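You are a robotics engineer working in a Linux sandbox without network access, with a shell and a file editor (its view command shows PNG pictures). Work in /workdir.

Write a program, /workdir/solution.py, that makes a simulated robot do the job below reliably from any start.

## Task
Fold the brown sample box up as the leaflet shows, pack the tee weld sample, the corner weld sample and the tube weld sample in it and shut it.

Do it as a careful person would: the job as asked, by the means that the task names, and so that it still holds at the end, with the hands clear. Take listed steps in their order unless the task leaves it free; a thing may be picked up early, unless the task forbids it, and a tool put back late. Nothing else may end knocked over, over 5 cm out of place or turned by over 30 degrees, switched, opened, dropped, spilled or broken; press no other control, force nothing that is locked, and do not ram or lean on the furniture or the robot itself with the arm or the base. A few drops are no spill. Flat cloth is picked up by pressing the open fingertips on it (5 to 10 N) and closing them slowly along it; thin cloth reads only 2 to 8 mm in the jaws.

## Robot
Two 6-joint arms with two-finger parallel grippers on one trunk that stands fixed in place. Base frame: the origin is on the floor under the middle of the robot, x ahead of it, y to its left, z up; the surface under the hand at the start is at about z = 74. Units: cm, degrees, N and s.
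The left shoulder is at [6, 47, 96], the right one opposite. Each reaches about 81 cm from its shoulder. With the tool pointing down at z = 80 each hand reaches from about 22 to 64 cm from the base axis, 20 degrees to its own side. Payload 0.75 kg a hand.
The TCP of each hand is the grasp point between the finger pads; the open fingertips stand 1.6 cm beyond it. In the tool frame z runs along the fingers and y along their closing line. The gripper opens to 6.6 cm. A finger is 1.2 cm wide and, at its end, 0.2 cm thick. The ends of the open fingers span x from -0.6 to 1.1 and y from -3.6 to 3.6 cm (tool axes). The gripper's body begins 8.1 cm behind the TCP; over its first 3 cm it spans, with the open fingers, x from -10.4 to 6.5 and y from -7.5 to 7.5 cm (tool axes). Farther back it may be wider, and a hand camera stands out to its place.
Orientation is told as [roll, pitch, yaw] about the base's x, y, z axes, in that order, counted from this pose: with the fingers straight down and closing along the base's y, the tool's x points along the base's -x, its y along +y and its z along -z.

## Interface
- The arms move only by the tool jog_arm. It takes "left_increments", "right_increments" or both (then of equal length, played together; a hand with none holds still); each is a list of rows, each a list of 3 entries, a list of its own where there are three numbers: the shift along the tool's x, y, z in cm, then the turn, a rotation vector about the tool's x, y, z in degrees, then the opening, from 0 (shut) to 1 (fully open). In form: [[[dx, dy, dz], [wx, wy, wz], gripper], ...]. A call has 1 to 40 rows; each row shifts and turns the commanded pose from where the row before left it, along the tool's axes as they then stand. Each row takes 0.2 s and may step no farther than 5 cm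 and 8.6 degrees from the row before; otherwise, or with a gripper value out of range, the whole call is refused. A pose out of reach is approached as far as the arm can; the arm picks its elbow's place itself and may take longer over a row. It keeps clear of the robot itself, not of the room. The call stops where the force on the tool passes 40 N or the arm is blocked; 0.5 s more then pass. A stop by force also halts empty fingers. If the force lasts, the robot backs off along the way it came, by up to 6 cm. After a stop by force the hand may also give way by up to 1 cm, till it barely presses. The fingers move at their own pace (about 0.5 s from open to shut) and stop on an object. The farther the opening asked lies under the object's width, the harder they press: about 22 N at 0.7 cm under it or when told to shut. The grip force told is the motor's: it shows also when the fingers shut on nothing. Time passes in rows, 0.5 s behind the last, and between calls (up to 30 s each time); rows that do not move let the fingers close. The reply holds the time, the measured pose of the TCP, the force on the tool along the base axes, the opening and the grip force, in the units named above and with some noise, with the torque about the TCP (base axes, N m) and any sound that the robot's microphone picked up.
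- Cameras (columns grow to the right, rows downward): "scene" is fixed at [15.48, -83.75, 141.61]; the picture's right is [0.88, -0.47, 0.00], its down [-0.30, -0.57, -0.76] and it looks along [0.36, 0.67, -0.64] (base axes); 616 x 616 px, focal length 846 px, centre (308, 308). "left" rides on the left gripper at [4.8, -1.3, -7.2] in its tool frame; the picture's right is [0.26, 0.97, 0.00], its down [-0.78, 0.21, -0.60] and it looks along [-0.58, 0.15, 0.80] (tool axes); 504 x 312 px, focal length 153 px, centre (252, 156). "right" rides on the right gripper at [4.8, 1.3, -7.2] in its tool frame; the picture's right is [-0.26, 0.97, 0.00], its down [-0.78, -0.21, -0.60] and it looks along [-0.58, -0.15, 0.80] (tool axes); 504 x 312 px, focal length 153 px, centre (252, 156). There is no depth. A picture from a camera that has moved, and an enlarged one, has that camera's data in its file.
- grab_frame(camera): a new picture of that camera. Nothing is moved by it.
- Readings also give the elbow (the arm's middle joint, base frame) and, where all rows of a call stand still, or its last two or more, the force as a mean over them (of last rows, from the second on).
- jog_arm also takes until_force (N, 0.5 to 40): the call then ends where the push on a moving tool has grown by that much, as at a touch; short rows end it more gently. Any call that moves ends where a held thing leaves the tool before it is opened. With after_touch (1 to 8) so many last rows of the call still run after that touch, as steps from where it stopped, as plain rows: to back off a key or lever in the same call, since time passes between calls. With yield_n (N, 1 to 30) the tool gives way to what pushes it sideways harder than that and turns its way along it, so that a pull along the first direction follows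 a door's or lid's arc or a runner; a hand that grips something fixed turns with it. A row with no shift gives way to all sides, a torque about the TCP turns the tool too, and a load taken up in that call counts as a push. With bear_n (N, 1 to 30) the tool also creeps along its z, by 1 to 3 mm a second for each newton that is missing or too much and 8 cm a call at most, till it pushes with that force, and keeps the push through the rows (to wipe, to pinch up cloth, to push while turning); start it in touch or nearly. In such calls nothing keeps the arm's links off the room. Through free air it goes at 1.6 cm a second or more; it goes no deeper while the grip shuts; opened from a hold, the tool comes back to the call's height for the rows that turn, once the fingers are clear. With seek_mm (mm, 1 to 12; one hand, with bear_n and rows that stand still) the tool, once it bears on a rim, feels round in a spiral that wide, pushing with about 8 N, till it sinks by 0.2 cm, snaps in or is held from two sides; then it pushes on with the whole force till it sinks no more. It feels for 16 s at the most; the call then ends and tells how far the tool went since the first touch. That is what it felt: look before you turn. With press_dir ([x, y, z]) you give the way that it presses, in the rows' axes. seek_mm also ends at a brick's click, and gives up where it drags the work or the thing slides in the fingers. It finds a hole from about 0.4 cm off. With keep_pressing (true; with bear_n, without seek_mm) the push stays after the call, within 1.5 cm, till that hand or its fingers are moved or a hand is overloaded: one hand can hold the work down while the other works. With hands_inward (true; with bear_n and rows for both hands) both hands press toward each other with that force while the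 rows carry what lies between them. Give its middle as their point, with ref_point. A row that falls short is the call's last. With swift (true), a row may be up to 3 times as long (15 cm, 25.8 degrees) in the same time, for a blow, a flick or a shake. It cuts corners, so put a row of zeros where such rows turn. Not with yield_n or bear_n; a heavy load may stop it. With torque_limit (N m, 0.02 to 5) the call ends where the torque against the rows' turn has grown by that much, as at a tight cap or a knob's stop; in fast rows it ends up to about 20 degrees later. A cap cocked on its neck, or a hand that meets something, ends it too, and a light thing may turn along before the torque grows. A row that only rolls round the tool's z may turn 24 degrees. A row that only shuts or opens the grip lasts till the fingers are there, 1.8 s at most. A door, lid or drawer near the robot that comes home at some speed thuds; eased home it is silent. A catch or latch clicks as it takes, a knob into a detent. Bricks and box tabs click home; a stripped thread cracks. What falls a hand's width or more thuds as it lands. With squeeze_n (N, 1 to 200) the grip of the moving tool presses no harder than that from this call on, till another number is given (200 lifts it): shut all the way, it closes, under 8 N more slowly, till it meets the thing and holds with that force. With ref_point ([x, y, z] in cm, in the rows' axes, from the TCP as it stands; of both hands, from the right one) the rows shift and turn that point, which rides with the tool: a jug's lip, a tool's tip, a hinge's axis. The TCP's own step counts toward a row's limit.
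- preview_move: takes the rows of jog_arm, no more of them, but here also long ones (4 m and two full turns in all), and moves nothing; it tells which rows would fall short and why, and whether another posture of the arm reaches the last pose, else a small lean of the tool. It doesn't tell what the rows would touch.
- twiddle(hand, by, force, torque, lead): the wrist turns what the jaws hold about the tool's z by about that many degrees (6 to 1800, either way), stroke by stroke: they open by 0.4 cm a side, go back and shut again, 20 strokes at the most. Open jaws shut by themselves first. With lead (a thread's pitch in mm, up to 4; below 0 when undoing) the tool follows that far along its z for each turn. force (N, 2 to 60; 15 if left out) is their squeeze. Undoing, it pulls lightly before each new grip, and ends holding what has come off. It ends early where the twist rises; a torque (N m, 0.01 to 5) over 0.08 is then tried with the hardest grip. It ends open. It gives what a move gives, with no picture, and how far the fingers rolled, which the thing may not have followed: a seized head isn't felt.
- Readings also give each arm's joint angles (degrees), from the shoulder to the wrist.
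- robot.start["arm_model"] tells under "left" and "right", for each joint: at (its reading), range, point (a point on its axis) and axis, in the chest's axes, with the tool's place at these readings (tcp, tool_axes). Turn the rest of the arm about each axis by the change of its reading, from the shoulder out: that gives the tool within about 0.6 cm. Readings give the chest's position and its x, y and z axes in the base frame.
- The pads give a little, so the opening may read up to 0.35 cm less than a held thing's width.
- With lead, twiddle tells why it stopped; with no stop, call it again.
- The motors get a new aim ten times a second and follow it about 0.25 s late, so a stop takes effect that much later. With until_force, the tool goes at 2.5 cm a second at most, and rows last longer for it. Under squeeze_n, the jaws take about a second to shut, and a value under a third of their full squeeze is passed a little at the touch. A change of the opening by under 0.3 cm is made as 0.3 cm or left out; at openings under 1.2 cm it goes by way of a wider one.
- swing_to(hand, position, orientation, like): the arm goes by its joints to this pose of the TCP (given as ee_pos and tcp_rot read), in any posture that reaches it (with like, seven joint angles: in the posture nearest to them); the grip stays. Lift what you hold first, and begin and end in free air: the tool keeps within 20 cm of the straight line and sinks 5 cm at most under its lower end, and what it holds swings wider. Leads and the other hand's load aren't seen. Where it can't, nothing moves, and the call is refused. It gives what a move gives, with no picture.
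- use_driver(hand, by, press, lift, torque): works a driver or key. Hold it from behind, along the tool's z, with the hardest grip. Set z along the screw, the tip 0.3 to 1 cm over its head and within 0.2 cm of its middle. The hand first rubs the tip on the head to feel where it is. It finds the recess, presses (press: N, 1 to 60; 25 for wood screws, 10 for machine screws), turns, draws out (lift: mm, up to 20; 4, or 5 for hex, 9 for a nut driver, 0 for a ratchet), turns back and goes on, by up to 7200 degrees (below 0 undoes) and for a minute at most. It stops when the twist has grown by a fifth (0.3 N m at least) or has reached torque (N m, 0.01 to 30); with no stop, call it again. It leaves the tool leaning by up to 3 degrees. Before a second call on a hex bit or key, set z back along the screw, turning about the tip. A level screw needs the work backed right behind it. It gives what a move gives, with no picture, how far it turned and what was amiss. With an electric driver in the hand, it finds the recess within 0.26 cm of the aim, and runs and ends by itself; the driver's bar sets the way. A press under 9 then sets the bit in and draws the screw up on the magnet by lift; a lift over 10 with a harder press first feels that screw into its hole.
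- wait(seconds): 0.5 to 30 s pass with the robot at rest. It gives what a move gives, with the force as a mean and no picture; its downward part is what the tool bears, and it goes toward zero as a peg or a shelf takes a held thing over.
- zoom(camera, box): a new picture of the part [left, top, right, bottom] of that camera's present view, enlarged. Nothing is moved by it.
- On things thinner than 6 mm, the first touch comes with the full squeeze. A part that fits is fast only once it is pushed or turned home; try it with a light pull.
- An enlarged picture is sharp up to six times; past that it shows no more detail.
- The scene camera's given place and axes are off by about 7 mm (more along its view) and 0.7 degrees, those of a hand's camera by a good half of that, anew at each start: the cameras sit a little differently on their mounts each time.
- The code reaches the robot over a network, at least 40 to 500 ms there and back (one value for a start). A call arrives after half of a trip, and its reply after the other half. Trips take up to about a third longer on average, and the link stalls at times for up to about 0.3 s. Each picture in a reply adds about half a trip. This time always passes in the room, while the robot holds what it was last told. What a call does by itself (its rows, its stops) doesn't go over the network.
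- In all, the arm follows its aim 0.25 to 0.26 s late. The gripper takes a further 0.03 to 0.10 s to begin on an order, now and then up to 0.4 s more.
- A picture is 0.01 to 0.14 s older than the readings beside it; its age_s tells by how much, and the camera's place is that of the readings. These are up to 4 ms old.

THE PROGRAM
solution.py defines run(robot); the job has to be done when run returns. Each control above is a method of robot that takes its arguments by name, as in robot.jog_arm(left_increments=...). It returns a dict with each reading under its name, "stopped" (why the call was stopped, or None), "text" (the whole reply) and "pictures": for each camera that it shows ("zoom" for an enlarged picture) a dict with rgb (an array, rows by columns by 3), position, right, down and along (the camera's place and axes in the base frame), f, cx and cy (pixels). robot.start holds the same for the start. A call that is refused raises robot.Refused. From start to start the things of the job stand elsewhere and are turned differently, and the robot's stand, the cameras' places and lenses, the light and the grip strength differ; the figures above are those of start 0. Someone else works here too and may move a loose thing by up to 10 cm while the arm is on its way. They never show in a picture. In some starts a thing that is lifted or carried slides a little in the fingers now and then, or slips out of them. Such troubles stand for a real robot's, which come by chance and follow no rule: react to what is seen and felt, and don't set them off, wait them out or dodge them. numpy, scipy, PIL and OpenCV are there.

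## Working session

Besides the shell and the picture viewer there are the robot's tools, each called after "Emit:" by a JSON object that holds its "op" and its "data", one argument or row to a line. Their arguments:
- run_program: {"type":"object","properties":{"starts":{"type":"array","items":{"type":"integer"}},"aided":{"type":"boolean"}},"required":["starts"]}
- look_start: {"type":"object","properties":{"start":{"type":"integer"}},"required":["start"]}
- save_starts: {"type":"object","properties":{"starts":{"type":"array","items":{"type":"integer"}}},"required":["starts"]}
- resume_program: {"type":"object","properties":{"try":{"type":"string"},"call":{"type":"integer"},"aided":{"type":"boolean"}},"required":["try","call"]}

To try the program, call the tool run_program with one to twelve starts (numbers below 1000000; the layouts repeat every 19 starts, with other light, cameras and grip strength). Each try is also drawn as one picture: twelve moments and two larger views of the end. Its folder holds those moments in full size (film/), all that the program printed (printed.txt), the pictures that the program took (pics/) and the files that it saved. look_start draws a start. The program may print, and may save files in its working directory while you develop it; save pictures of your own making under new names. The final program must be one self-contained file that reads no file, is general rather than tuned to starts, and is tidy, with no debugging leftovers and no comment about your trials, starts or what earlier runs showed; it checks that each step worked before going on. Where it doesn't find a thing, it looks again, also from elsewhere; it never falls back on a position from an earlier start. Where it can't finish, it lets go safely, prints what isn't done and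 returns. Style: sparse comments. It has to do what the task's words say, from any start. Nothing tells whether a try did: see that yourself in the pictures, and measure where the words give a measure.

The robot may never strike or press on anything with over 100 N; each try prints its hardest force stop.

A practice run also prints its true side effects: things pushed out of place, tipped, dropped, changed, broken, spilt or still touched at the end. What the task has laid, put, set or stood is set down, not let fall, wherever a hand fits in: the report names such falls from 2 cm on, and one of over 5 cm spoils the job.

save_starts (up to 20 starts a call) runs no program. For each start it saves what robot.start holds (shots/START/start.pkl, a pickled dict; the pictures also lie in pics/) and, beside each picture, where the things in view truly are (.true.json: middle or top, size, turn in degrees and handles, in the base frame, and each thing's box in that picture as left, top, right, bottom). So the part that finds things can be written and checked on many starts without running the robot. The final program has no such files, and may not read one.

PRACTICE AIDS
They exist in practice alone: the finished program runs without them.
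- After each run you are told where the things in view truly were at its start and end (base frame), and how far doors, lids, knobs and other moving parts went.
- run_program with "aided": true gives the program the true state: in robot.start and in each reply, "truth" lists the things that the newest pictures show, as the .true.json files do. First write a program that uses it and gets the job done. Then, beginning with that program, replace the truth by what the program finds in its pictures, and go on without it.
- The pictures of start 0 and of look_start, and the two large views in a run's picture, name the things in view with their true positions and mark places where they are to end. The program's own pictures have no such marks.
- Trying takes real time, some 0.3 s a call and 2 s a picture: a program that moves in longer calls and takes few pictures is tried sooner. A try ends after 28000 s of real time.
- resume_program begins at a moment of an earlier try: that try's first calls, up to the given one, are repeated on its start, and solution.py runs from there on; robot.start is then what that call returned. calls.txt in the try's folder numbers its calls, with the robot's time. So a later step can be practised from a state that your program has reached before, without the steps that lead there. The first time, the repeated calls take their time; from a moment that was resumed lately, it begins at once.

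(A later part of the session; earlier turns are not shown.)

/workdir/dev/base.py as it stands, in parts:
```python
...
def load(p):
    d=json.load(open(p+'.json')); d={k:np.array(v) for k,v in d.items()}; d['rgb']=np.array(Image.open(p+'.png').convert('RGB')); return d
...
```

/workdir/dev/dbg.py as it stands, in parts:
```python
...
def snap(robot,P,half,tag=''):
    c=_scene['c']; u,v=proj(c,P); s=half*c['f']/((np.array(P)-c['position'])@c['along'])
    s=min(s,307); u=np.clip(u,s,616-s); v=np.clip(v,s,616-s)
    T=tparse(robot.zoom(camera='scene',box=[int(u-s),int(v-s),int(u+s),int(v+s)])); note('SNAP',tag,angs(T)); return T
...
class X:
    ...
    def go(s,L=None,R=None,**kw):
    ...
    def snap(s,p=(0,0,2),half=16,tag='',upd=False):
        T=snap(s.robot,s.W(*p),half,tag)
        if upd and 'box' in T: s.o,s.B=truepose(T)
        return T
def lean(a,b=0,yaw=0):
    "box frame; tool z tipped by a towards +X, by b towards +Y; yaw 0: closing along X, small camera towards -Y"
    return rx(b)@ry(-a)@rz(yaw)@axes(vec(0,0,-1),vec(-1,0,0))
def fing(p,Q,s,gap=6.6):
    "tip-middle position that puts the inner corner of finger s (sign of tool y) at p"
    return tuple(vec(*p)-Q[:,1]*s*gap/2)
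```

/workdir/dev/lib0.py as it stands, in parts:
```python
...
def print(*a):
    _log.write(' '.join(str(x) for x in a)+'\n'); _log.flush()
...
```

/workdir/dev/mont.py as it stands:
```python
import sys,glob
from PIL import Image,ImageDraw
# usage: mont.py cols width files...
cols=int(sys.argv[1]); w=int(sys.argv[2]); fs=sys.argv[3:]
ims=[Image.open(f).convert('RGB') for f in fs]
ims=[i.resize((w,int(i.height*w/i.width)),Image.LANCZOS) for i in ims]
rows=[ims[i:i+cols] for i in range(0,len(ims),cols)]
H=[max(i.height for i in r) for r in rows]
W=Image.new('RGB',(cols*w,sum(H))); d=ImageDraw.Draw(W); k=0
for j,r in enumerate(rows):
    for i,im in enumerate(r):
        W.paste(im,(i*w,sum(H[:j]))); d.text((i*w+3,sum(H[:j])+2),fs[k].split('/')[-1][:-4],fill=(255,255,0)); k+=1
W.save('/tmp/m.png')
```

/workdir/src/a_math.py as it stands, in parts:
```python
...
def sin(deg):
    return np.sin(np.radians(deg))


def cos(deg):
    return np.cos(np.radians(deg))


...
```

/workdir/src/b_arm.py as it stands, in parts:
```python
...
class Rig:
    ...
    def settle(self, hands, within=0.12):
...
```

View /tmp/m.png

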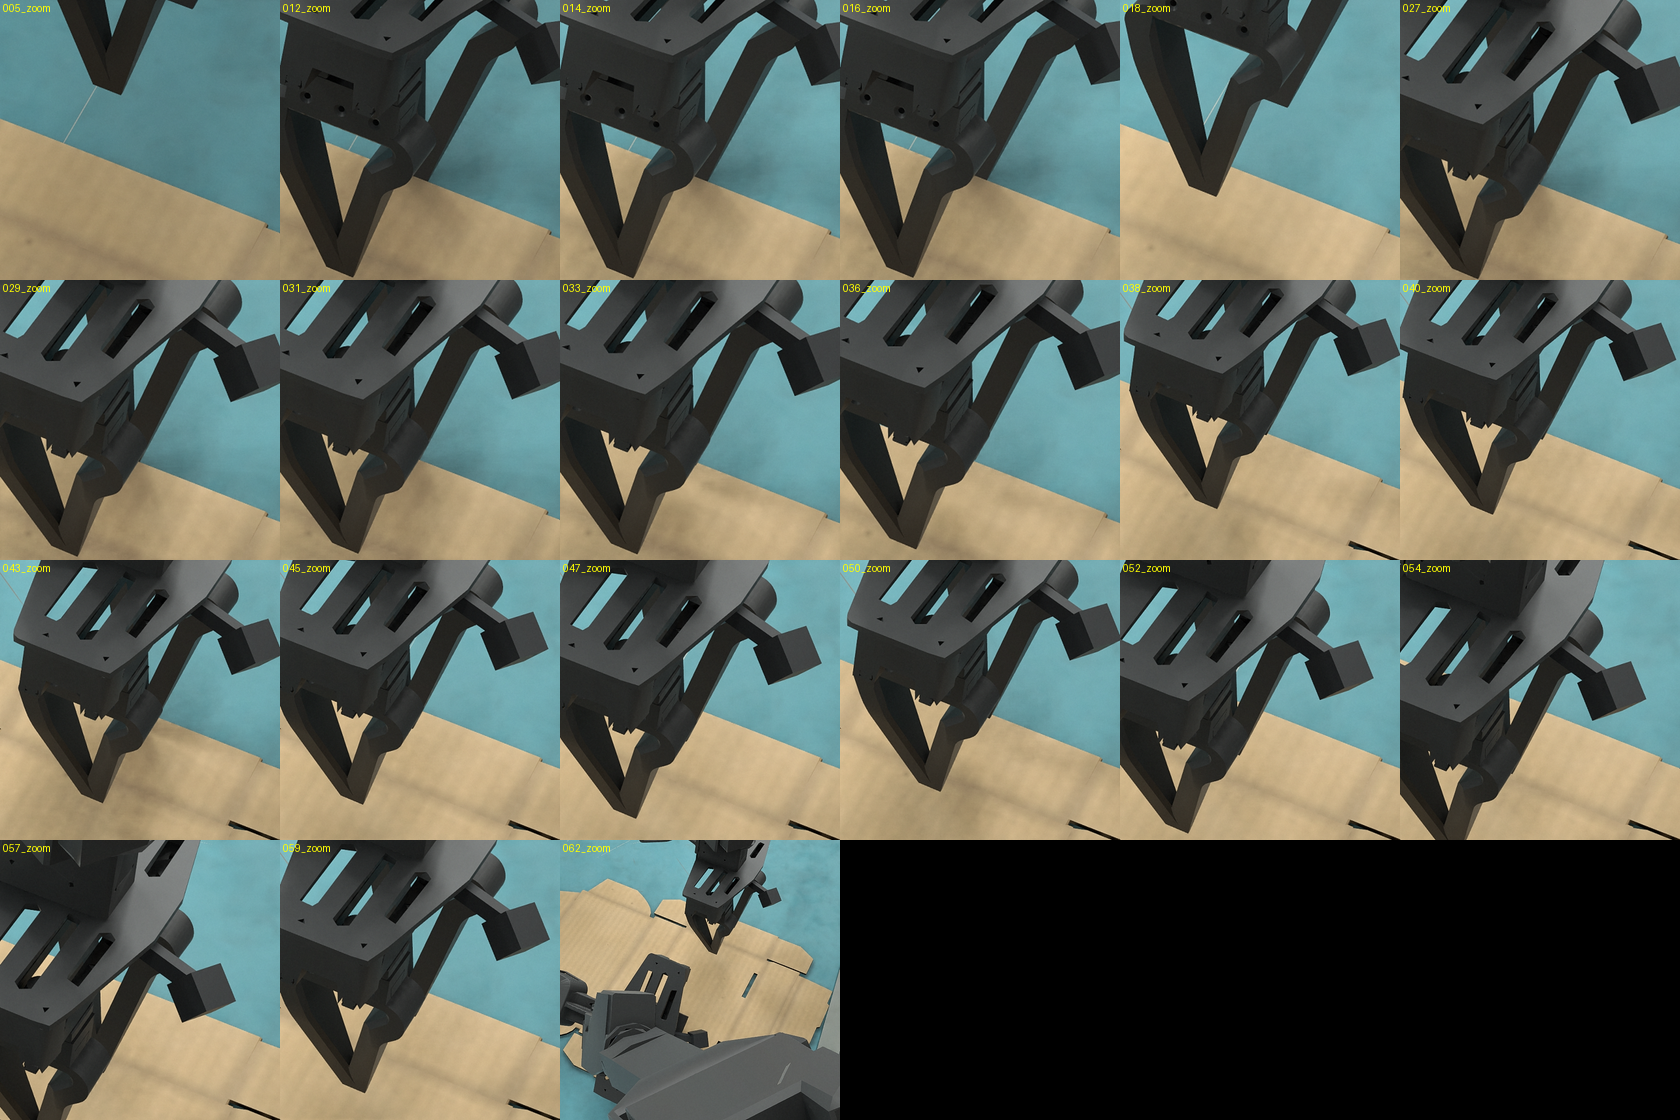

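```bash
cd /workdir && ls -la . src dev && cat src/a_math.py src/b_arm.py
```

```text
.:
total 56
drwxr-xr-x  9 agent agent  4096 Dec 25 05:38 .
drwxr-xr-x 22 root  root   4096 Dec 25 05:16 ..
drwxr-xr-x  2 agent agent  4096 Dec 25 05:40 __pycache__
drwxr-xr-x  2 agent agent  4096 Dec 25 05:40 dev
drwxr-xr-x  2 agent agent  4096 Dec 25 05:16 pics
drwxr-xr-x 14 agent agent  4096 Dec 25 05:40 runs
drwxr-xr-x 21 agent agent  4096 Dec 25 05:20 shots
-rw-r--r--  1 agent agent 12806 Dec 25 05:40 solution.py
drwxr-xr-x  2 agent agent  4096 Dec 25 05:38 src
drwxr-xr-x  3 agent agent  4096 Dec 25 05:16 start0

dev:
total 120
drwxr-xr-x 2 agent agent 4096 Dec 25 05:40 .
drwxr-xr-x 9 agent agent 4096 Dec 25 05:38 ..
-rw-r--r-- 1 agent agent 1349 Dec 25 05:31 base.py
-rw-r--r-- 1 agent agent  999 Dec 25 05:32 blank.py
-rw-r--r-- 1 agent agent 3945 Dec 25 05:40 dbg.py
-rw-r--r-- 1 agent agent 1402 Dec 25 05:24 e1.py
-rw-r--r-- 1 agent agent  578 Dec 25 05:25 e2.py
-rw-r--r-- 1 agent agent 1405 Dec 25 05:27 e3.py
-rw-r--r-- 1 agent agent 1309 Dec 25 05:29 e4.py
-rw-r--r-- 1 agent agent 1126 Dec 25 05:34 e5.py
-rw-r--r-- 1 agent agent  652 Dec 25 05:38 e6.py
-rw-r--r-- 1 agent agent 1239 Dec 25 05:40 e7.py
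-rw-r--r-- 1 agent agent  863 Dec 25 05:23 geom.py
-rw-r--r-- 1 agent agent 1782 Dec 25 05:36 kin.py
-rwxr-xr-x 1 agent agent  293 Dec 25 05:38 last.sh
-rw-r--r-- 1 agent agent 3601 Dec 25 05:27 lib0.py
-rwxr-xr-x 1 agent agent  119 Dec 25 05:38 mk.sh
-rw-r--r-- 1 agent agent  614 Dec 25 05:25 mont.py
-rw-r--r-- 1 agent agent 1973 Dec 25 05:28 outl.py
-rw-r--r-- 1 agent agent 3431 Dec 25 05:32 pnp.py
-rw-r--r-- 1 agent agent 1220 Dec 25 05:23 rect.py
-rw-r--r-- 1 agent agent  454 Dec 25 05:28 t1.py
-rw-r--r-- 1 agent agent 1077 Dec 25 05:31 t2.py
-rw-r--r-- 1 agent agent  881 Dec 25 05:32 t3.py
-rw-r--r-- 1 agent agent 1349 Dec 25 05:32 t4.py
-rw-r--r-- 1 agent agent  631 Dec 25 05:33 t5.py
-rw-r--r-- 1 agent agent 2745 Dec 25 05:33 t6.py
-rw-r--r-- 1 agent agent  504 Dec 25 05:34 t7.py
-rw-r--r-- 1 agent agent 1116 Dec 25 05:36 t8.py
-rw-r--r-- 1 agent agent 1168 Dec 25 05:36 t9.py

src:
total 20
drwxr-xr-x 2 agent agent 4096 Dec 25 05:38 .
drwxr-xr-x 9 agent agent 4096 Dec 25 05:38 ..
-rw-r--r-- 1 agent agent 1129 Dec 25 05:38 a_math.py
-rw-r--r-- 1 agent agent 6493 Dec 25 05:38 b_arm.py
import numpy as np
import cv2
from scipy.ndimage import distance_transform_edt, map_coordinates
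from scipy.optimize import least_squares
from scipy.spatial.transform import Rotation

HANDS = ('left', 'right')
UP = np.array([0., 0., 1.])


def vec(*a):
    return np.array(a, float)


def unit(v):
    v = np.asarray(v, float)
    return v / np.linalg.norm(v)


def sin(deg):
    return np.sin(np.radians(deg))


def cos(deg):
    return np.cos(np.radians(deg))


def turn(deg):
    return cv2.Rodrigues(np.radians(np.asarray(deg, float)))[0]


def turn_of(R):
    return np.degrees(Rotation.from_matrix(R).as_rotvec())


def wrap(deg):
    return (deg + 180) % 360 - 180


def rx(deg):
    c, s = cos(deg), sin(deg)
    return np.array([[1, 0, 0], [0, c, -s], [0, s, c]])


def ry(deg):
    c, s = cos(deg), sin(deg)
    return np.array([[c, 0, s], [0, 1, 0], [-s, 0, c]])


def rz(deg):
    c, s = cos(deg), sin(deg)
    return np.array([[c, -s, 0], [s, c, 0], [0, 0, 1]])


def axes(z, y):
    z = unit(z)
    y = unit(y - z * np.dot(y, z))
    return np.stack([np.cross(y, z), y, z], 1)


class Trouble(Exception):
    pass


# ---------------------------------------------------------------- arms

DOWN = np.diag([-1., 1., -1.])
UPPER, UPPER_BEND, FORE, WRIST = 30.59, 11.23, 30.0, 19.98
TIP = vec(0.45, 0, 1.61)
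SPAN = 6.6
FRICTION = vec(0.26, 0.63, 0.45, 0.15, 0.14, 0.26)
LIMITS = np.array([[-170, 170], [-100, 67], [5, 174], [-170, 170], [-101, 122], [-170, 170]])


class Arm:
    """Kinematics and state of one arm. Poses are those of the middle of the fingertips."""

    def __init__(self, name, reading):
        self.name = name
        self.side = 1 if name == 'left' else -1
        self.shoulder = np.add(reading['chest position'], reading['arm_model'][name]['point'][1])
        self.offset = np.zeros(6)
        self.sag = np.zeros(6)
        self.heading = np.zeros(6)
        self.read(reading)
        self.cmd = self.told
        self.grip = min(1., self.gap / SPAN)
        self.goal = self.pose()

    def read(self, r):
        a, s = r[self.name + '_joint angles'], -self.side
        rough = vec(s * a[0], a[1], a[3], s * a[4], a[5], s * a[6])
        R = Rotation.from_euler('xyz', r[self.name + '_tcp_rot'], degrees=True).as_matrix() @ DOWN
        self.told = (vec(*r[self.name + '_ee_pos']), R)
        fine = self.ik(self.told[0] + R @ TIP, R, rough)
        self.q = fine if fine is not None and np.abs(fine - rough).max() < 0.4 else rough
        self.gap = r[self.name + '_finger_gap']
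        self.force = vec(*r[self.name + '_wrist_force'])

    def chain(self, q):
        A = rz(q[0])
        elbow = self.shoulder + A @ ry(q[1] + UPPER_BEND)[:, 2] * UPPER
        F = A @ ry(q[1] + q[2] - 90)
        return elbow, elbow + F[:, 0] * FORE, F @ rx(q[3]) @ ry(q[4]) @ rx(q[5]) @ ry(90)

    def fk(self, q):
        _, wrist, R = self.chain(q)
        return wrist + R @ (TIP + [0, 0, WRIST]), R

    def ik(self, p, R, near):
        d = p - R @ (TIP + [0, 0, WRIST]) - self.shoulder
        r, far = np.hypot(d[0], d[1]), np.linalg.norm(d)
        if not 8 < far < UPPER + FORE - 0.1:
            return None
        waist = np.degrees(np.arctan2(d[1], d[0]))
        upper = np.degrees(np.arctan2(r, d[2]) - np.arccos((UPPER**2 + far**2 - FORE**2) / (2 * UPPER * far)))
        bend = 180 - np.degrees(np.arccos((UPPER**2 + FORE**2 - far**2) / (2 * UPPER * FORE)))
        M = (rz(waist) @ ry(upper + bend - 90)).T @ R @ ry(-90)
        options = []
        for s in (1, -1):
            w = np.degrees([np.arctan2(s * M[1, 0], -s * M[2, 0]), s * np.arccos(np.clip(M[0, 0], -1, 1)),
                            np.arctan2(s * M[0, 1], s * M[0, 2])])
            options.append(np.r_[waist, upper - UPPER_BEND, bend + UPPER_BEND, near[3:] + wrap(w - near[3:])])
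        return min(options, key=lambda q: np.abs(q - near).sum())

    def pose(self):
        return self.fk(self.q + self.offset)

    def rows(self, path):
        """Rows that lead through the poses, with joint friction and sag made up for."""
        q, out = self.q, []
        for p, R, grip in path:
            want = self.ik(p, R, q + self.offset)
            if want is None:
                raise Trouble('the %s hand cannot reach %s' % (self.name, np.round(p)))
            want = want - self.offset
            self.heading = np.clip(self.heading + (want - q) / 0.06, -1, 1)
            q = want
            P, Q = self.fk(q + self.sag + FRICTION * self.heading)
            P = P - Q @ TIP
            out.append([(self.cmd[1].T @ (P - self.cmd[0])).tolist(), turn_of(self.cmd[1].T @ Q).tolist(), float(grip)])
            self.cmd, self.goal, self.grip = (P, Q), (p, R), grip
        return out

    def lag(self):
        q = self.ik(self.cmd[0] + self.cmd[1] @ TIP, self.cmd[1], self.q)
        return np.zeros(6) if q is None else q - self.q

    def learn_sag(self, before):
        moved = (np.abs(self.q - before) > 1.0) & (np.abs(self.heading) > 0.99)
        self.sag += 0.4 * moved * np.clip(self.lag() - FRICTION * self.heading - self.sag, -1.5, 1.5)


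class Rig:
    def __init__(self, robot):
        self.robot = robot
        self.arms = {h: Arm(h, robot.start) for h in HANDS}
        self.reply = robot.start

    def __getitem__(self, hand):
        return self.arms[hand]

    def take(self, reply):
        self.reply = reply
        for arm in self.arms.values():
            arm.read(reply)

    def move(self, ways, step=1.5, spin=6., free=False, rest=0, **options):
        """Moves the hands together through their waypoints (p, R, opening); None keeps a value."""
        last = {h: (*self[h].goal, self[h].grip) for h in ways}
        paths = {h: [] for h in ways}
        for k in range(max(map(len, ways.values()))):
            ends, n = {}, 1
            for h, way in ways.items():
                point = tuple(way[k]) if k < len(way) else ()
                ends[h] = [old if new is None else new for old, new in zip(last[h], (point + (None,) * 3))]
                n = max(n, int(np.ceil(max(np.linalg.norm(ends[h][0] - last[h][0]) / step,
                                           np.linalg.norm(turn_of(last[h][1].T @ ends[h][1])) / spin))))
            for h, (P, Q, G) in ends.items():
                p, R, g = last[h]
                w = turn_of(R.T @ Q)
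                paths[h] += [(p + (P - p) * t, R @ turn(w * t), g + (G - g) * t) for t in np.arange(1, n + 1) / n]
                last[h] = (P, Q, G)
        return self.play({h: path + path[-1:] * rest for h, path in paths.items()}, free, **options)

    def play(self, paths, free=False, **options):
        for i in range(0, max(map(len, paths.values())), 40):
            before = {h: self[h].q for h in paths}
            rows = {h + '_increments': self[h].rows(path[i:i + 40]) for h, path in paths.items()}
            self.take(self.robot.jog_arm(**rows, **options))
            if self.reply['stopped']:
                note('stopped:', self.reply['stopped'])
                return False
            if free:
                for h in paths:
                    self[h].learn_sag(before[h])
        return True

    def settle(self, hands, within=0.12):
        for _ in range(3):
            off = [h for h in hands if np.linalg.norm(self[h].pose()[0] - self[h].goal[0]) > within]
            if not off:
                break
            for h in off:
                arm = self[h]
                miss = arm.ik(*arm.goal, arm.q + arm.offset) - arm.offset - arm.q
                arm.sag += 0.5 * np.clip(miss, -0.6, 0.6) * (miss * arm.heading > 0)
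            self.move({h: [()] for h in off})
```

```bash
cd /workdir && cat dev/dbg.py dev/e7.py dev/mk.sh dev/last.sh dev/blank.py
```

```text
import pickle, json, time
np.set_printoptions(precision=2,suppress=True,linewidth=200)
_log=open('log.txt','w')
def note(*a):
    _log.write(' '.join(str(round(float(x),2)) if isinstance(x,(float,np.floating)) else str(x) for x in a)+'\n'); _log.flush()
def proj(c,P):
    d=np.asarray(P,float)-c['position']; z=d@c['along']
    return np.stack([c['cx']+c['f']*(d@c['right'])/z, c['cy']+c['f']*(d@c['down'])/z],-1)
def tparse(r):
    t=r.get('truth',[]); t=t['things'] if isinstance(t,dict) else t
    return {x['name'].replace('brown sample box ','').replace('brown sample box','box'):x for x in t}
SHORT={'left side':'ls','right side':'rs','left front ear':'lfe','right front ear':'rfe','left back ear':'lbe','right back ear':'rbe','front wall':'fw','wall top':'wt','inner wall':'iw','back wall':'bw','lid':'lid','left lid wing':'lw','right lid wing':'rw','lid flap':'fl'}
def angs(T): return ' '.join(f"{s}={T[k]['now']:.0f}" for k,s in SHORT.items() if k in T and abs(T[k]['now'])>.5)+(f" box={T['box']['centre']} yaw {T['box']['yaw']} tilt {T['box']['tilt']}" if 'box' in T else '')
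PC={'left side':(-11.1,0),'right side':(11.1,0),'back wall':(0,7.62),'front wall':(0,-7.61),'inner wall':(0,-12.16),'wall top':(0,-9.9),'lid':(0,14.73),'box':(0,0),'left back ear':(-11.1,7.55),'right back ear':(11.1,7.55),'left front ear':(-11.1,-7.74),'right front ear':(11.1,-7.74),'left lid wing':(-10.09,15),'right lid wing':(10.09,15),'lid flap':(0,21.39)}
PV={'left side':(-9.15,0),'right side':(9.15,0),'back wall':(0,5.65),'front wall':(0,-5.65)}
def truepose(T):
    A=[(PV[k],T[k]['pivot']) for k in PV if k in T]+[(PC[k],T[k]['centre']) for k in PC if k in T and T[k]['centre'][2]<74.25]
    a=np.array([complex(*x[0]) for x in A]); b=np.array([complex(*x[1][:2]) for x in A])
    w=np.angle(((b-b.mean())*np.conj(a-a.mean())).sum()) if len(A)>1 else np.radians(T['box']['yaw']); o=b.mean()-a.mean()*np.exp(1j*w)
    return np.array([o.real,o.imag,74.]),rz(np.degrees(w))
_scene={}
def snap(robot,P,half,tag=''):
    c=_scene['c']; u,v=proj(c,P); s=half*c['f']/((np.array(P)-c['position'])@c['along'])
    s=min(s,307); u=np.clip(u,s,616-s); v=np.clip(v,s,616-s)
    T=tparse(robot.zoom(camera='scene',box=[int(u-s),int(v-s),int(u+s),int(v+s)])); note('SNAP',tag,angs(T)); return T
OFF={7:{'left':[-1.43,-1.06,1.67,1.71,-3.06,0.91],'right':[1.79,-0.22,0.21,-3.48,-1.58,-0.9]},16:{'left':[-0.66,0.14,0.06,2.34,0.14,4.99],'right':[0.21,-0.79,1.05,1.17,-2.34,3.71]}}
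class X:
    def __init__(s,robot,st):
        s.robot=robot; s.rig=Rig(robot); _scene['c']=robot.start['pictures']['scene']
        for h in HANDS: s.rig[h].offset=vec(*OFF[st][h]); s.rig[h].goal=s.rig[h].pose()
        s.o,s.B=truepose(tparse(robot.start))
    def W(s,*p): return s.o+s.B@vec(*p)
    def tip(s,h): return s.B.T@(s.rig[h].pose()[0]-s.o)
    def go(s,L=None,R=None,**kw):
        ways={}
        for h,w in (('left',L),('right',R)):
            if w is not None:
                w=w if isinstance(w,list) else [w]
                ways[h]=[(None if p[0] is None else s.W(*p[0]),None if len(p)<2 or p[1] is None else s.B@p[1],None if len(p)<3 else p[2]) for p in w]
        ok=s.rig.move(ways,**kw)
        note('  ',*[f"{h[0]} {s.tip(h)} want {s.B.T@(s.rig[h].goal[0]-s.o)} F {s.B.T@s.rig[h].force} g {s.rig[h].gap}" for h in ways],s.rig.reply['text'].split('\n')[-1] if 'chest axes' not in s.rig.reply['text'].split('\n')[-1] else '')
        return ok
    def snap(s,p=(0,0,2),half=16,tag='',upd=False):
        T=snap(s.robot,s.W(*p),half,tag)
        if upd and 'box' in T: s.o,s.B=truepose(T)
        return T
def lean(a,b=0,yaw=0):
    "box frame; tool z tipped by a towards +X, by b towards +Y; yaw 0: closing along X, small camera towards -Y"
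    return rx(b)@ry(-a)@rz(yaw)@axes(vec(0,0,-1),vec(-1,0,0))
def fing(p,Q,s,gap=6.6):
    "tip-middle position that puts the inner corner of finger s (sign of tool y) at p"
    return tuple(vec(*p)-Q[:,1]*s*gap/2)
def run(robot):
    x=X(robot,16)
    x.go(L=((-4,0,6),lean(35),0),R=((13,0,8),lean(-20),1),free=True,step=3)
    x.go(L=((-4,0,2),),free=True); x.go(L=((-4,0,-0.7),),step=.5)
    for beta,mode in ((20,'arm'),(10,'grip'),(35,'arm'),(25,'grip')):
        Q=lean(-beta); F=lambda X_,z,gap=6.6: (fing((X_,0,z),Q,-1,gap),Q,gap/6.6)
        x.snap((12,0,1),5,'start',upd=True); h=0.2*sin(beta)
        x.go(R=[F(13.5,5),F(13.5,1.5)],free=True); x.rig.settle(['right'])
        x.go(R=F(13.4,h-0.05),step=.3)
        if mode=='arm':
            x.go(R=F(12.6,h+0.1),step=.2); gap=6.6
        else:
            gap=5.0; x.go(R=(None,None,gap/6.6),rest=3)
        x.snap((12,0,1),5,'push')
        for a in (5,10,20,30):
            r=3.4
            x.go(R=F(9.15+r*cos(a),0.15+r*sin(a),gap),step=.15)
            T=x.snap((12,0,1),5,a)
            if a==10 and T['right side']['now']<3: break
        else: break
        x.go(R=F(14,4))
    else: return
    for a in (45,60,75,90,105,120,135):
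        x.go(R=F(9.15+3.2*cos(a),0.15+3.2*sin(a),gap),step=.3); x.snap((10,0,2),6,a)
        if a in (60,90,135):
            x.go(R=F(9.15+3.2*cos(a-55),0.15+3.2*sin(a-55),gap),step=.3); x.snap((10,0,2),6,'back')
    robot.wait(seconds=20); x.snap()
#!/bin/sh
cd /workdir; cat src/a_math.py src/b_arm.py dev/dbg.py "$@" > solution.py; python3 -m py_compile solution.py
#!/bin/sh
# last.sh cols width [glob] : show log of newest run and montage its pictures
cd /workdir; d=$(ls -dt runs/* | head -1); echo $d; cat $d/log.txt | cut -c1-220; tail -5 $d/printed.txt; python3 dev/mont.py $1 $2 $(ls $d/pics/*.png | grep -v /000_ | grep -E "${3:-.}" | tail -${4:-30})
HALF=[(7.08,22.9),(8.2,19.87),(8.77,19.87),(8.77,19.13),(11.83,17.94),(11.83,13.56),(11.23,12.32),(10.61,11.42),(9.97,10.71),(9.35,10.3),(8.77,10.15),(8.77,9.57),(9.15,9.57),(9.15,5.35),(9.48,5.35),(9.48,9.9),(11.87,9.9),(12.85,7.95),(12.85,5.35),(13.05,5.35),(13.05,-5.33),(12.85,-5.33),(12.85,-8.28),(11.82,-10.27),(9.47,-10.27),(9.47,-5.35),(9.15,-5.35),(9.15,-5.65),(9.27,-6.18),(9.27,-9.56),(8.85,-9.56),(8.56,-13.81),(6.75,-13.81),(6.57,-14.11),(3.46,-14.11),(3.29,-13.81)]
OUT=np.array(HALF+[(-x,y) for x,y in HALF[::-1]])
SLOT=np.array([(3.2,-4.77),(3.2,-5.23),(6.86,-5.23),(6.86,-4.77)])
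def samples(poly,step):
    P=[];N=[]
    for a,b in zip(poly,np.roll(poly,-1,0)):
        L=np.linalg.norm(b-a)
        if L<0.55: continue
        n=max(1,int(L/step)); t=(b-a)/L
        for i in range(n): P.append(a+(b-a)*(i+.5)/n); N.append([-t[1],t[0]])
    return np.array(P),np.array(N)
EP,EN=[np.concatenate(v) for v in zip(samples(OUT,.35),samples(SLOT,.35),samples((SLOT*[-1,1])[::-1],.35))]
```

View /workdir/start0/pics/000_scene.png

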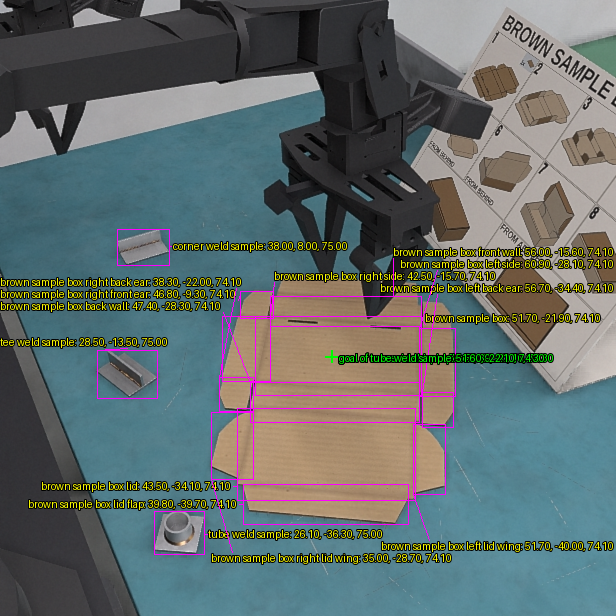

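```bash
cd /workdir && ls runs pics; cat runs/$(ls -t runs | head -1)/log.txt; python3 -c "
import json
t=json.load(open('shots/16/pics/000_scene.true.json'))
t=t['things'] if isinstance(t,dict) else t
for x in t: print(x)
"
```

```text
pics:

runs:
002_start1
003_start14
004_start10
005_start7
006_start7
007_start7
008_start16
008_start7
009_start16
009_start7
010_start16
011_start16
   l [-4.26  0.    6.12] want [-4. -0.  6.] F [-5.29 -7.36  2.6 ] g 0.0 r [13.03  0.13  7.88] want [13.  0.  8.] F [-1.8  0.8  3.7] g 6.61 
   l [-3.95 -0.08  1.73] want [-4. -0.  2.] F [-5.34 -6.05  4.9 ] g 0.0 
   l [-3.45  0.42  0.29] want [-4.  -0.  -0.7] F [-7.67 -9.44 16.8 ] g 0.0 
SNAP start  box=[34.6, 2.2, 74.1] yaw -96.0 tilt 0
   r [10.4  -0.16  2.64] want [10.4  -0.    2.63] F [-1.29  0.76  3.3 ] g 6.61 
   r [10.14 -0.05  1.31] want [10.3  -0.    1.15] F [ 9.09 -4.7   8.2 ] g 6.61 
   r [9.98 0.03 1.27] want [9.5 0.  1.3] F [15.99 -7.84  8.2 ] g 6.61 
SNAP push  box=[34.6, 2.1, 74.1] yaw -96.0 tilt 0
   r [9.97 0.02 1.25] want [9.44 0.   1.57] F [ 5.02 -0.74 -5.7 ] g 6.61 
SNAP 5  box=[34.6, 2.1, 74.1] yaw -96.0 tilt 0
   r [9.96 0.03 1.3 ] want [ 9.4  -0.    1.87] F [ 5.98 -1.23 -6.9 ] g 6.61 
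SNAP 10 rs=1 box=[34.6, 2.1, 74.1] yaw -96.0 tilt 0
   r [10.79 -0.2   4.9 ] want [10.9  -0.    5.13] F [-8.45  5.28 -5.8 ] g 6.61 
SNAP start  box=[34.7, 2.1, 74.1] yaw -96.0 tilt 0
   r [10.46 -0.33  1.69] want [10.25 -0.    2.07] F [ 7.46 -4.59  2.7 ] g 6.61 
   r [9.83 0.16 0.76] want [10.15  0.    0.56] F [ 9.24 -5.2   4.3 ] g 6.61 
   r [10.34  0.33  0.55] want [10.15  0.    0.56] F [3.27 1.37 5.5 ] g 5.07 
SNAP push  box=[34.8, 2.2, 74.1] yaw -96.0 tilt 0
   r [10.31  0.34  0.69] want [10.08 -0.    0.88] F [-2.97  4.9  -8.2 ] g 5.07 
SNAP 5 rs=2 box=[34.9, 2.2, 74.1] yaw -96.0 tilt 0
   r [10.36  0.34  0.83] want [10.04  0.    1.17] F [-3.45  4.74 -8.3 ] g 5.04 
SNAP 10 rs=4 box=[34.9, 2.2, 74.1] yaw -96.0 tilt 0
   r [9.62 0.1  1.79] want [9.88 0.   1.75] F [ 0.1   0.92 -6.1 ] g 5.01 
SNAP 20 rs=1 box=[34.9, 2.2, 74.1] yaw -96.0 tilt 0
   r [9.47 0.1  2.27] want [ 9.63 -0.    2.28] F [ 0.47  0.25 -5.8 ] g 5.01 
SNAP 30 rs=1 box=[34.9, 2.2, 74.1] yaw -96.0 tilt 0
   r [8.73 0.18 3.09] want [8.95 0.   2.85] F [ 8.39 -4.79  3.  ] g 5.01 
SNAP 45 rs=1 box=[34.9, 2.2, 74.1] yaw -96.0 tilt 0
   r [8.1  0.12 3.55] want [8.29 0.   3.36] F [10.24 -4.28  1.9 ] g 5.01 
SNAP 60 rs=1 box=[34.9, 2.2, 74.1] yaw -96.0 tilt 0
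   r [9.51 0.21 1.11] want [ 9.88 -0.    0.86] F [-2.1  -0.14  3.  ] g 5.01 
SNAP back rs=1 box=[34.9, 2.2, 74.1] yaw -96.0 tilt 0
   r [7.26 0.18 3.79] want [ 7.52 -0.    3.68] F [ 1.82 -1.   -5.2 ] g 5.01 
SNAP 75 rs=1 box=[34.9, 2.2, 74.1] yaw -96.0 tilt 0
   r [6.43 0.13 3.96] want [6.69 0.   3.78] F [10.23 -5.08  3.5 ] g 5.01 
SNAP 90 rs=1 box=[34.9, 2.2, 74.1] yaw -96.0 tilt 0
   r [9.08 0.17 2.43] want [9.31 0.   2.42] F [-10.31   4.87  -5.1 ] g 5.01 
SNAP back rs=1 box=[34.9, 2.2, 74.1] yaw -96.0 tilt 0
   r [5.62 0.09 3.99] want [ 5.86 -0.    3.68] F [11.2  -5.58  2.5 ] g 5.01 
SNAP 105 rs=1 box=[34.9, 2.2, 74.1] yaw -96.0 tilt 0
   r [4.89 0.03 3.62] want [ 5.09 -0.    3.36] F [10.93 -5.01  2.  ] g 5.01 
SNAP 120 rs=1 box=[34.9, 2.2, 74.1] yaw -96.0 tilt 0
   r [4.2  0.11 3.11] want [ 4.43 -0.    2.85] F [11.36 -5.26  2.1 ] g 5.01 
SNAP 135 rs=1 box=[34.9, 2.1, 74.1] yaw -96.0 tilt 0
   r [ 7.02 -0.02  3.66] want [ 7.24 -0.    3.74] F [-11.87   6.21  -4.7 ] g 5.01 
SNAP back rs=1 box=[34.9, 2.1, 74.1] yaw -96.0 tilt 0
SNAP  rs=1 box=[34.9, 2.1, 74.1] yaw -96.0 tilt 0
{'name': 'brown sample box', 'centre': [34.3, 2.6, 74.1], 'size': [18.3, 11.3, 0.3], 'yaw': -97.0, 'tilt': 0, 'foot_top_z': [74.0, 74.3], 'box': [248, 334, 368, 464]}
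{'name': 'tee weld sample', 'centre': [59.3, 14.1, 75.0], 'size': [6.0, 4.0, 2.0], 'yaw': 152.0, 'tilt': 0, 'foot_top_z': [74.0, 76.0], 'box': [97, 385, 144, 430]}
{'name': 'brown sample box inside', 'top': [34.4, 2.6, 74.3], 'size': [15.6, 7.6], 'yaw': -97.0}
{'name': 'corner weld sample', 'centre': [28.6, 19.8, 75.0], 'size': [6.0, 3.2, 2.0], 'yaw': -7.0, 'tilt': 0, 'foot_top_z': [74.0, 76.0], 'box': [284, 497, 339, 541]}
{'name': 'tube weld sample', 'centre': [36.2, -28.5, 75.0], 'size': [4.0, 4.0, 2.0], 'yaw': 78.0, 'tilt': 0, 'foot_top_z': [74.0, 76.0]}
{'name': 'brown sample box right side', 'centre': [33.0, -8.4, 74.1], 'moves': 'turns', 'axis': [-0.99, 0.12, 0.0], 'pivot': [33.2, -6.5, 74.1], 'now': 0.0, 'shut_open': [90.0, 0.0], 'box': [310, 319, 356, 353]}
{'name': 'brown sample box right back ear', 'centre': [40.5, -9.3, 74.1], 'handles': [[42.1, -9.1, 74.1]], 'moves': 'turns', 'axis': [-0.12, -0.99, 0.0], 'pivot': [38.3, -9.1, 74.1], 'now': 0.0, 'shut_open': [90.0, 0.0]}
{'name': 'brown sample box right front ear', 'centre': [25.3, -7.5, 74.1], 'handles': [[23.5, -6.9, 74.1]], 'moves': 'turns', 'axis': [0.12, 0.99, 0.0], 'pivot': [27.7, -7.9, 74.1], 'now': -0.0, 'shut_open': [90.0, 0.0]}
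{'name': 'brown sample box right lid wing', 'centre': [48.0, -9.2, 74.1], 'handles': [[48.7, -10.1, 74.1]], 'moves': 'turns', 'axis': [-0.99, 0.12, 0.0], 'pivot': [47.9, -7.7, 74.1], 'now': 0.0, 'shut_open': [90.0, 0.0], 'box': [232, 297, 282, 325]}
{'name': 'brown sample box back wall', 'centre': [41.8, 1.7, 74.1], 'moves': 'turns', 'axis': [-0.12, -0.99, 0.0], 'pivot': [39.9, 2.0, 74.1], 'now': -0.0, 'shut_open': [90.0, 0.0], 'box': [224, 342, 303, 429]}
{'name': 'brown sample box front wall', 'centre': [26.7, 3.5, 74.1], 'moves': 'turns', 'axis': [0.12, 0.99, 0.0], 'pivot': [28.6, 3.3, 74.1], 'now': -0.0, 'shut_open': [90.0, 0.0], 'box': [322, 376, 383, 478]}
{'name': 'brown sample box wall top', 'centre': [24.4, 3.7, 74.1], 'moves': 'turns', 'axis': [0.12, 0.99, 0.0], 'pivot': [24.8, 3.7, 74.1], 'now': -0.0, 'shut_open': [90.0, 0.0], 'box': [351, 407, 386, 477]}
{'name': 'brown sample box inner wall', 'centre': [22.2, 4.0, 74.1], 'handles': [[21.1, 4.1, 74.1]], 'moves': 'turns', 'axis': [0.12, 0.99, 0.0], 'pivot': [24.1, 3.8, 74.1], 'now': -0.0, 'shut_open': [90.0, 0.0], 'box': [355, 412, 401, 487]}
{'name': 'brown sample box lid', 'centre': [48.9, 0.9, 74.1], 'moves': 'turns', 'axis': [-0.12, -0.99, 0.0], 'pivot': [43.7, 1.5, 74.1], 'now': -0.0, 'shut_open': [90.0, 0.0], 'box': [165, 304, 279, 415]}
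{'name': 'brown sample box left front ear', 'centre': [27.8, 14.5, 74.1], 'handles': [[25.9, 13.9, 74.1]], 'moves': 'turns', 'axis': [0.12, 0.99, 0.0], 'pivot': [30.3, 14.3, 74.1], 'now': -0.0, 'shut_open': [90.0, 0.0], 'box': [308, 464, 354, 497]}
{'name': 'brown sample box left side', 'centre': [35.5, 13.6, 74.1], 'moves': 'turns', 'axis': [0.99, -0.12, 0.0], 'pivot': [35.3, 11.7, 74.1], 'now': 0.0, 'shut_open': [90.0, 0.0], 'box': [236, 430, 321, 488]}
```

```bash
cd /workdir && cat > dev/e8.py <<'EOF'
def run(robot):
    x=X(robot,16)
    x.go(L=((2,0,6),lean(35),0),R=((11,0,8),lean(-15),1),free=True,step=3)
    x.go(L=((-1,0,2),),free=True); x.go(L=((-1,0,-0.7),),step=.5)
    beta=15
    Q=lean(-beta); F=lambda X_,z,gap=6.6,g=None: (fing((X_,0,z),Q,-1,gap),Q,gap/6.6 if g is None else g)
    x.snap((12,0,1),5,'start',upd=True); h=0.2*sin(beta)
    x.go(R=[F(13.7,5),F(13.7,1.5)],free=True); x.rig.settle(['right'])
    x.go(R=F(13.7,h-0.05),step=.3)
    x.snap((12,0,1),5,'down')
    x.go(R=(None,None,0),rest=8,squeeze_n=3)
    x.snap((12,0,1),5,'push')
    for a in (5,10,20,30,45):
        x.go(R=F(9.8+3.9*cos(a),0.05+3.9*sin(a),6.6,0),step=.15)
        T=x.snap((11,0,2),5,a)
    x.go(R=((9.15+2*cos(75),0,2*sin(75)),Q,0),step=.3,rest=5)
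    T=x.snap((11,0,2),5,'pinch')
    if T['right side']['now']<30: return
    for a in (75,90,105,120):
        P=((9.15+2*cos(a),0,.15+2*sin(a)),lean(a-90))
        x.go(R=P+(0,),step=.3,spin=3,rest=3,squeeze_n=200); x.snap((10,0,2),6,a)
        x.go(R=(None,None,.8),rest=3); x.snap((10,0,2),6,'open')
        robot.wait(seconds=10); x.snap((10,0,2),6,'10 s')
    x.go(R=((9,0,9),)); x.snap()
EOF
dev/mk.sh dev/e8.py
```

```text
(no output)
```

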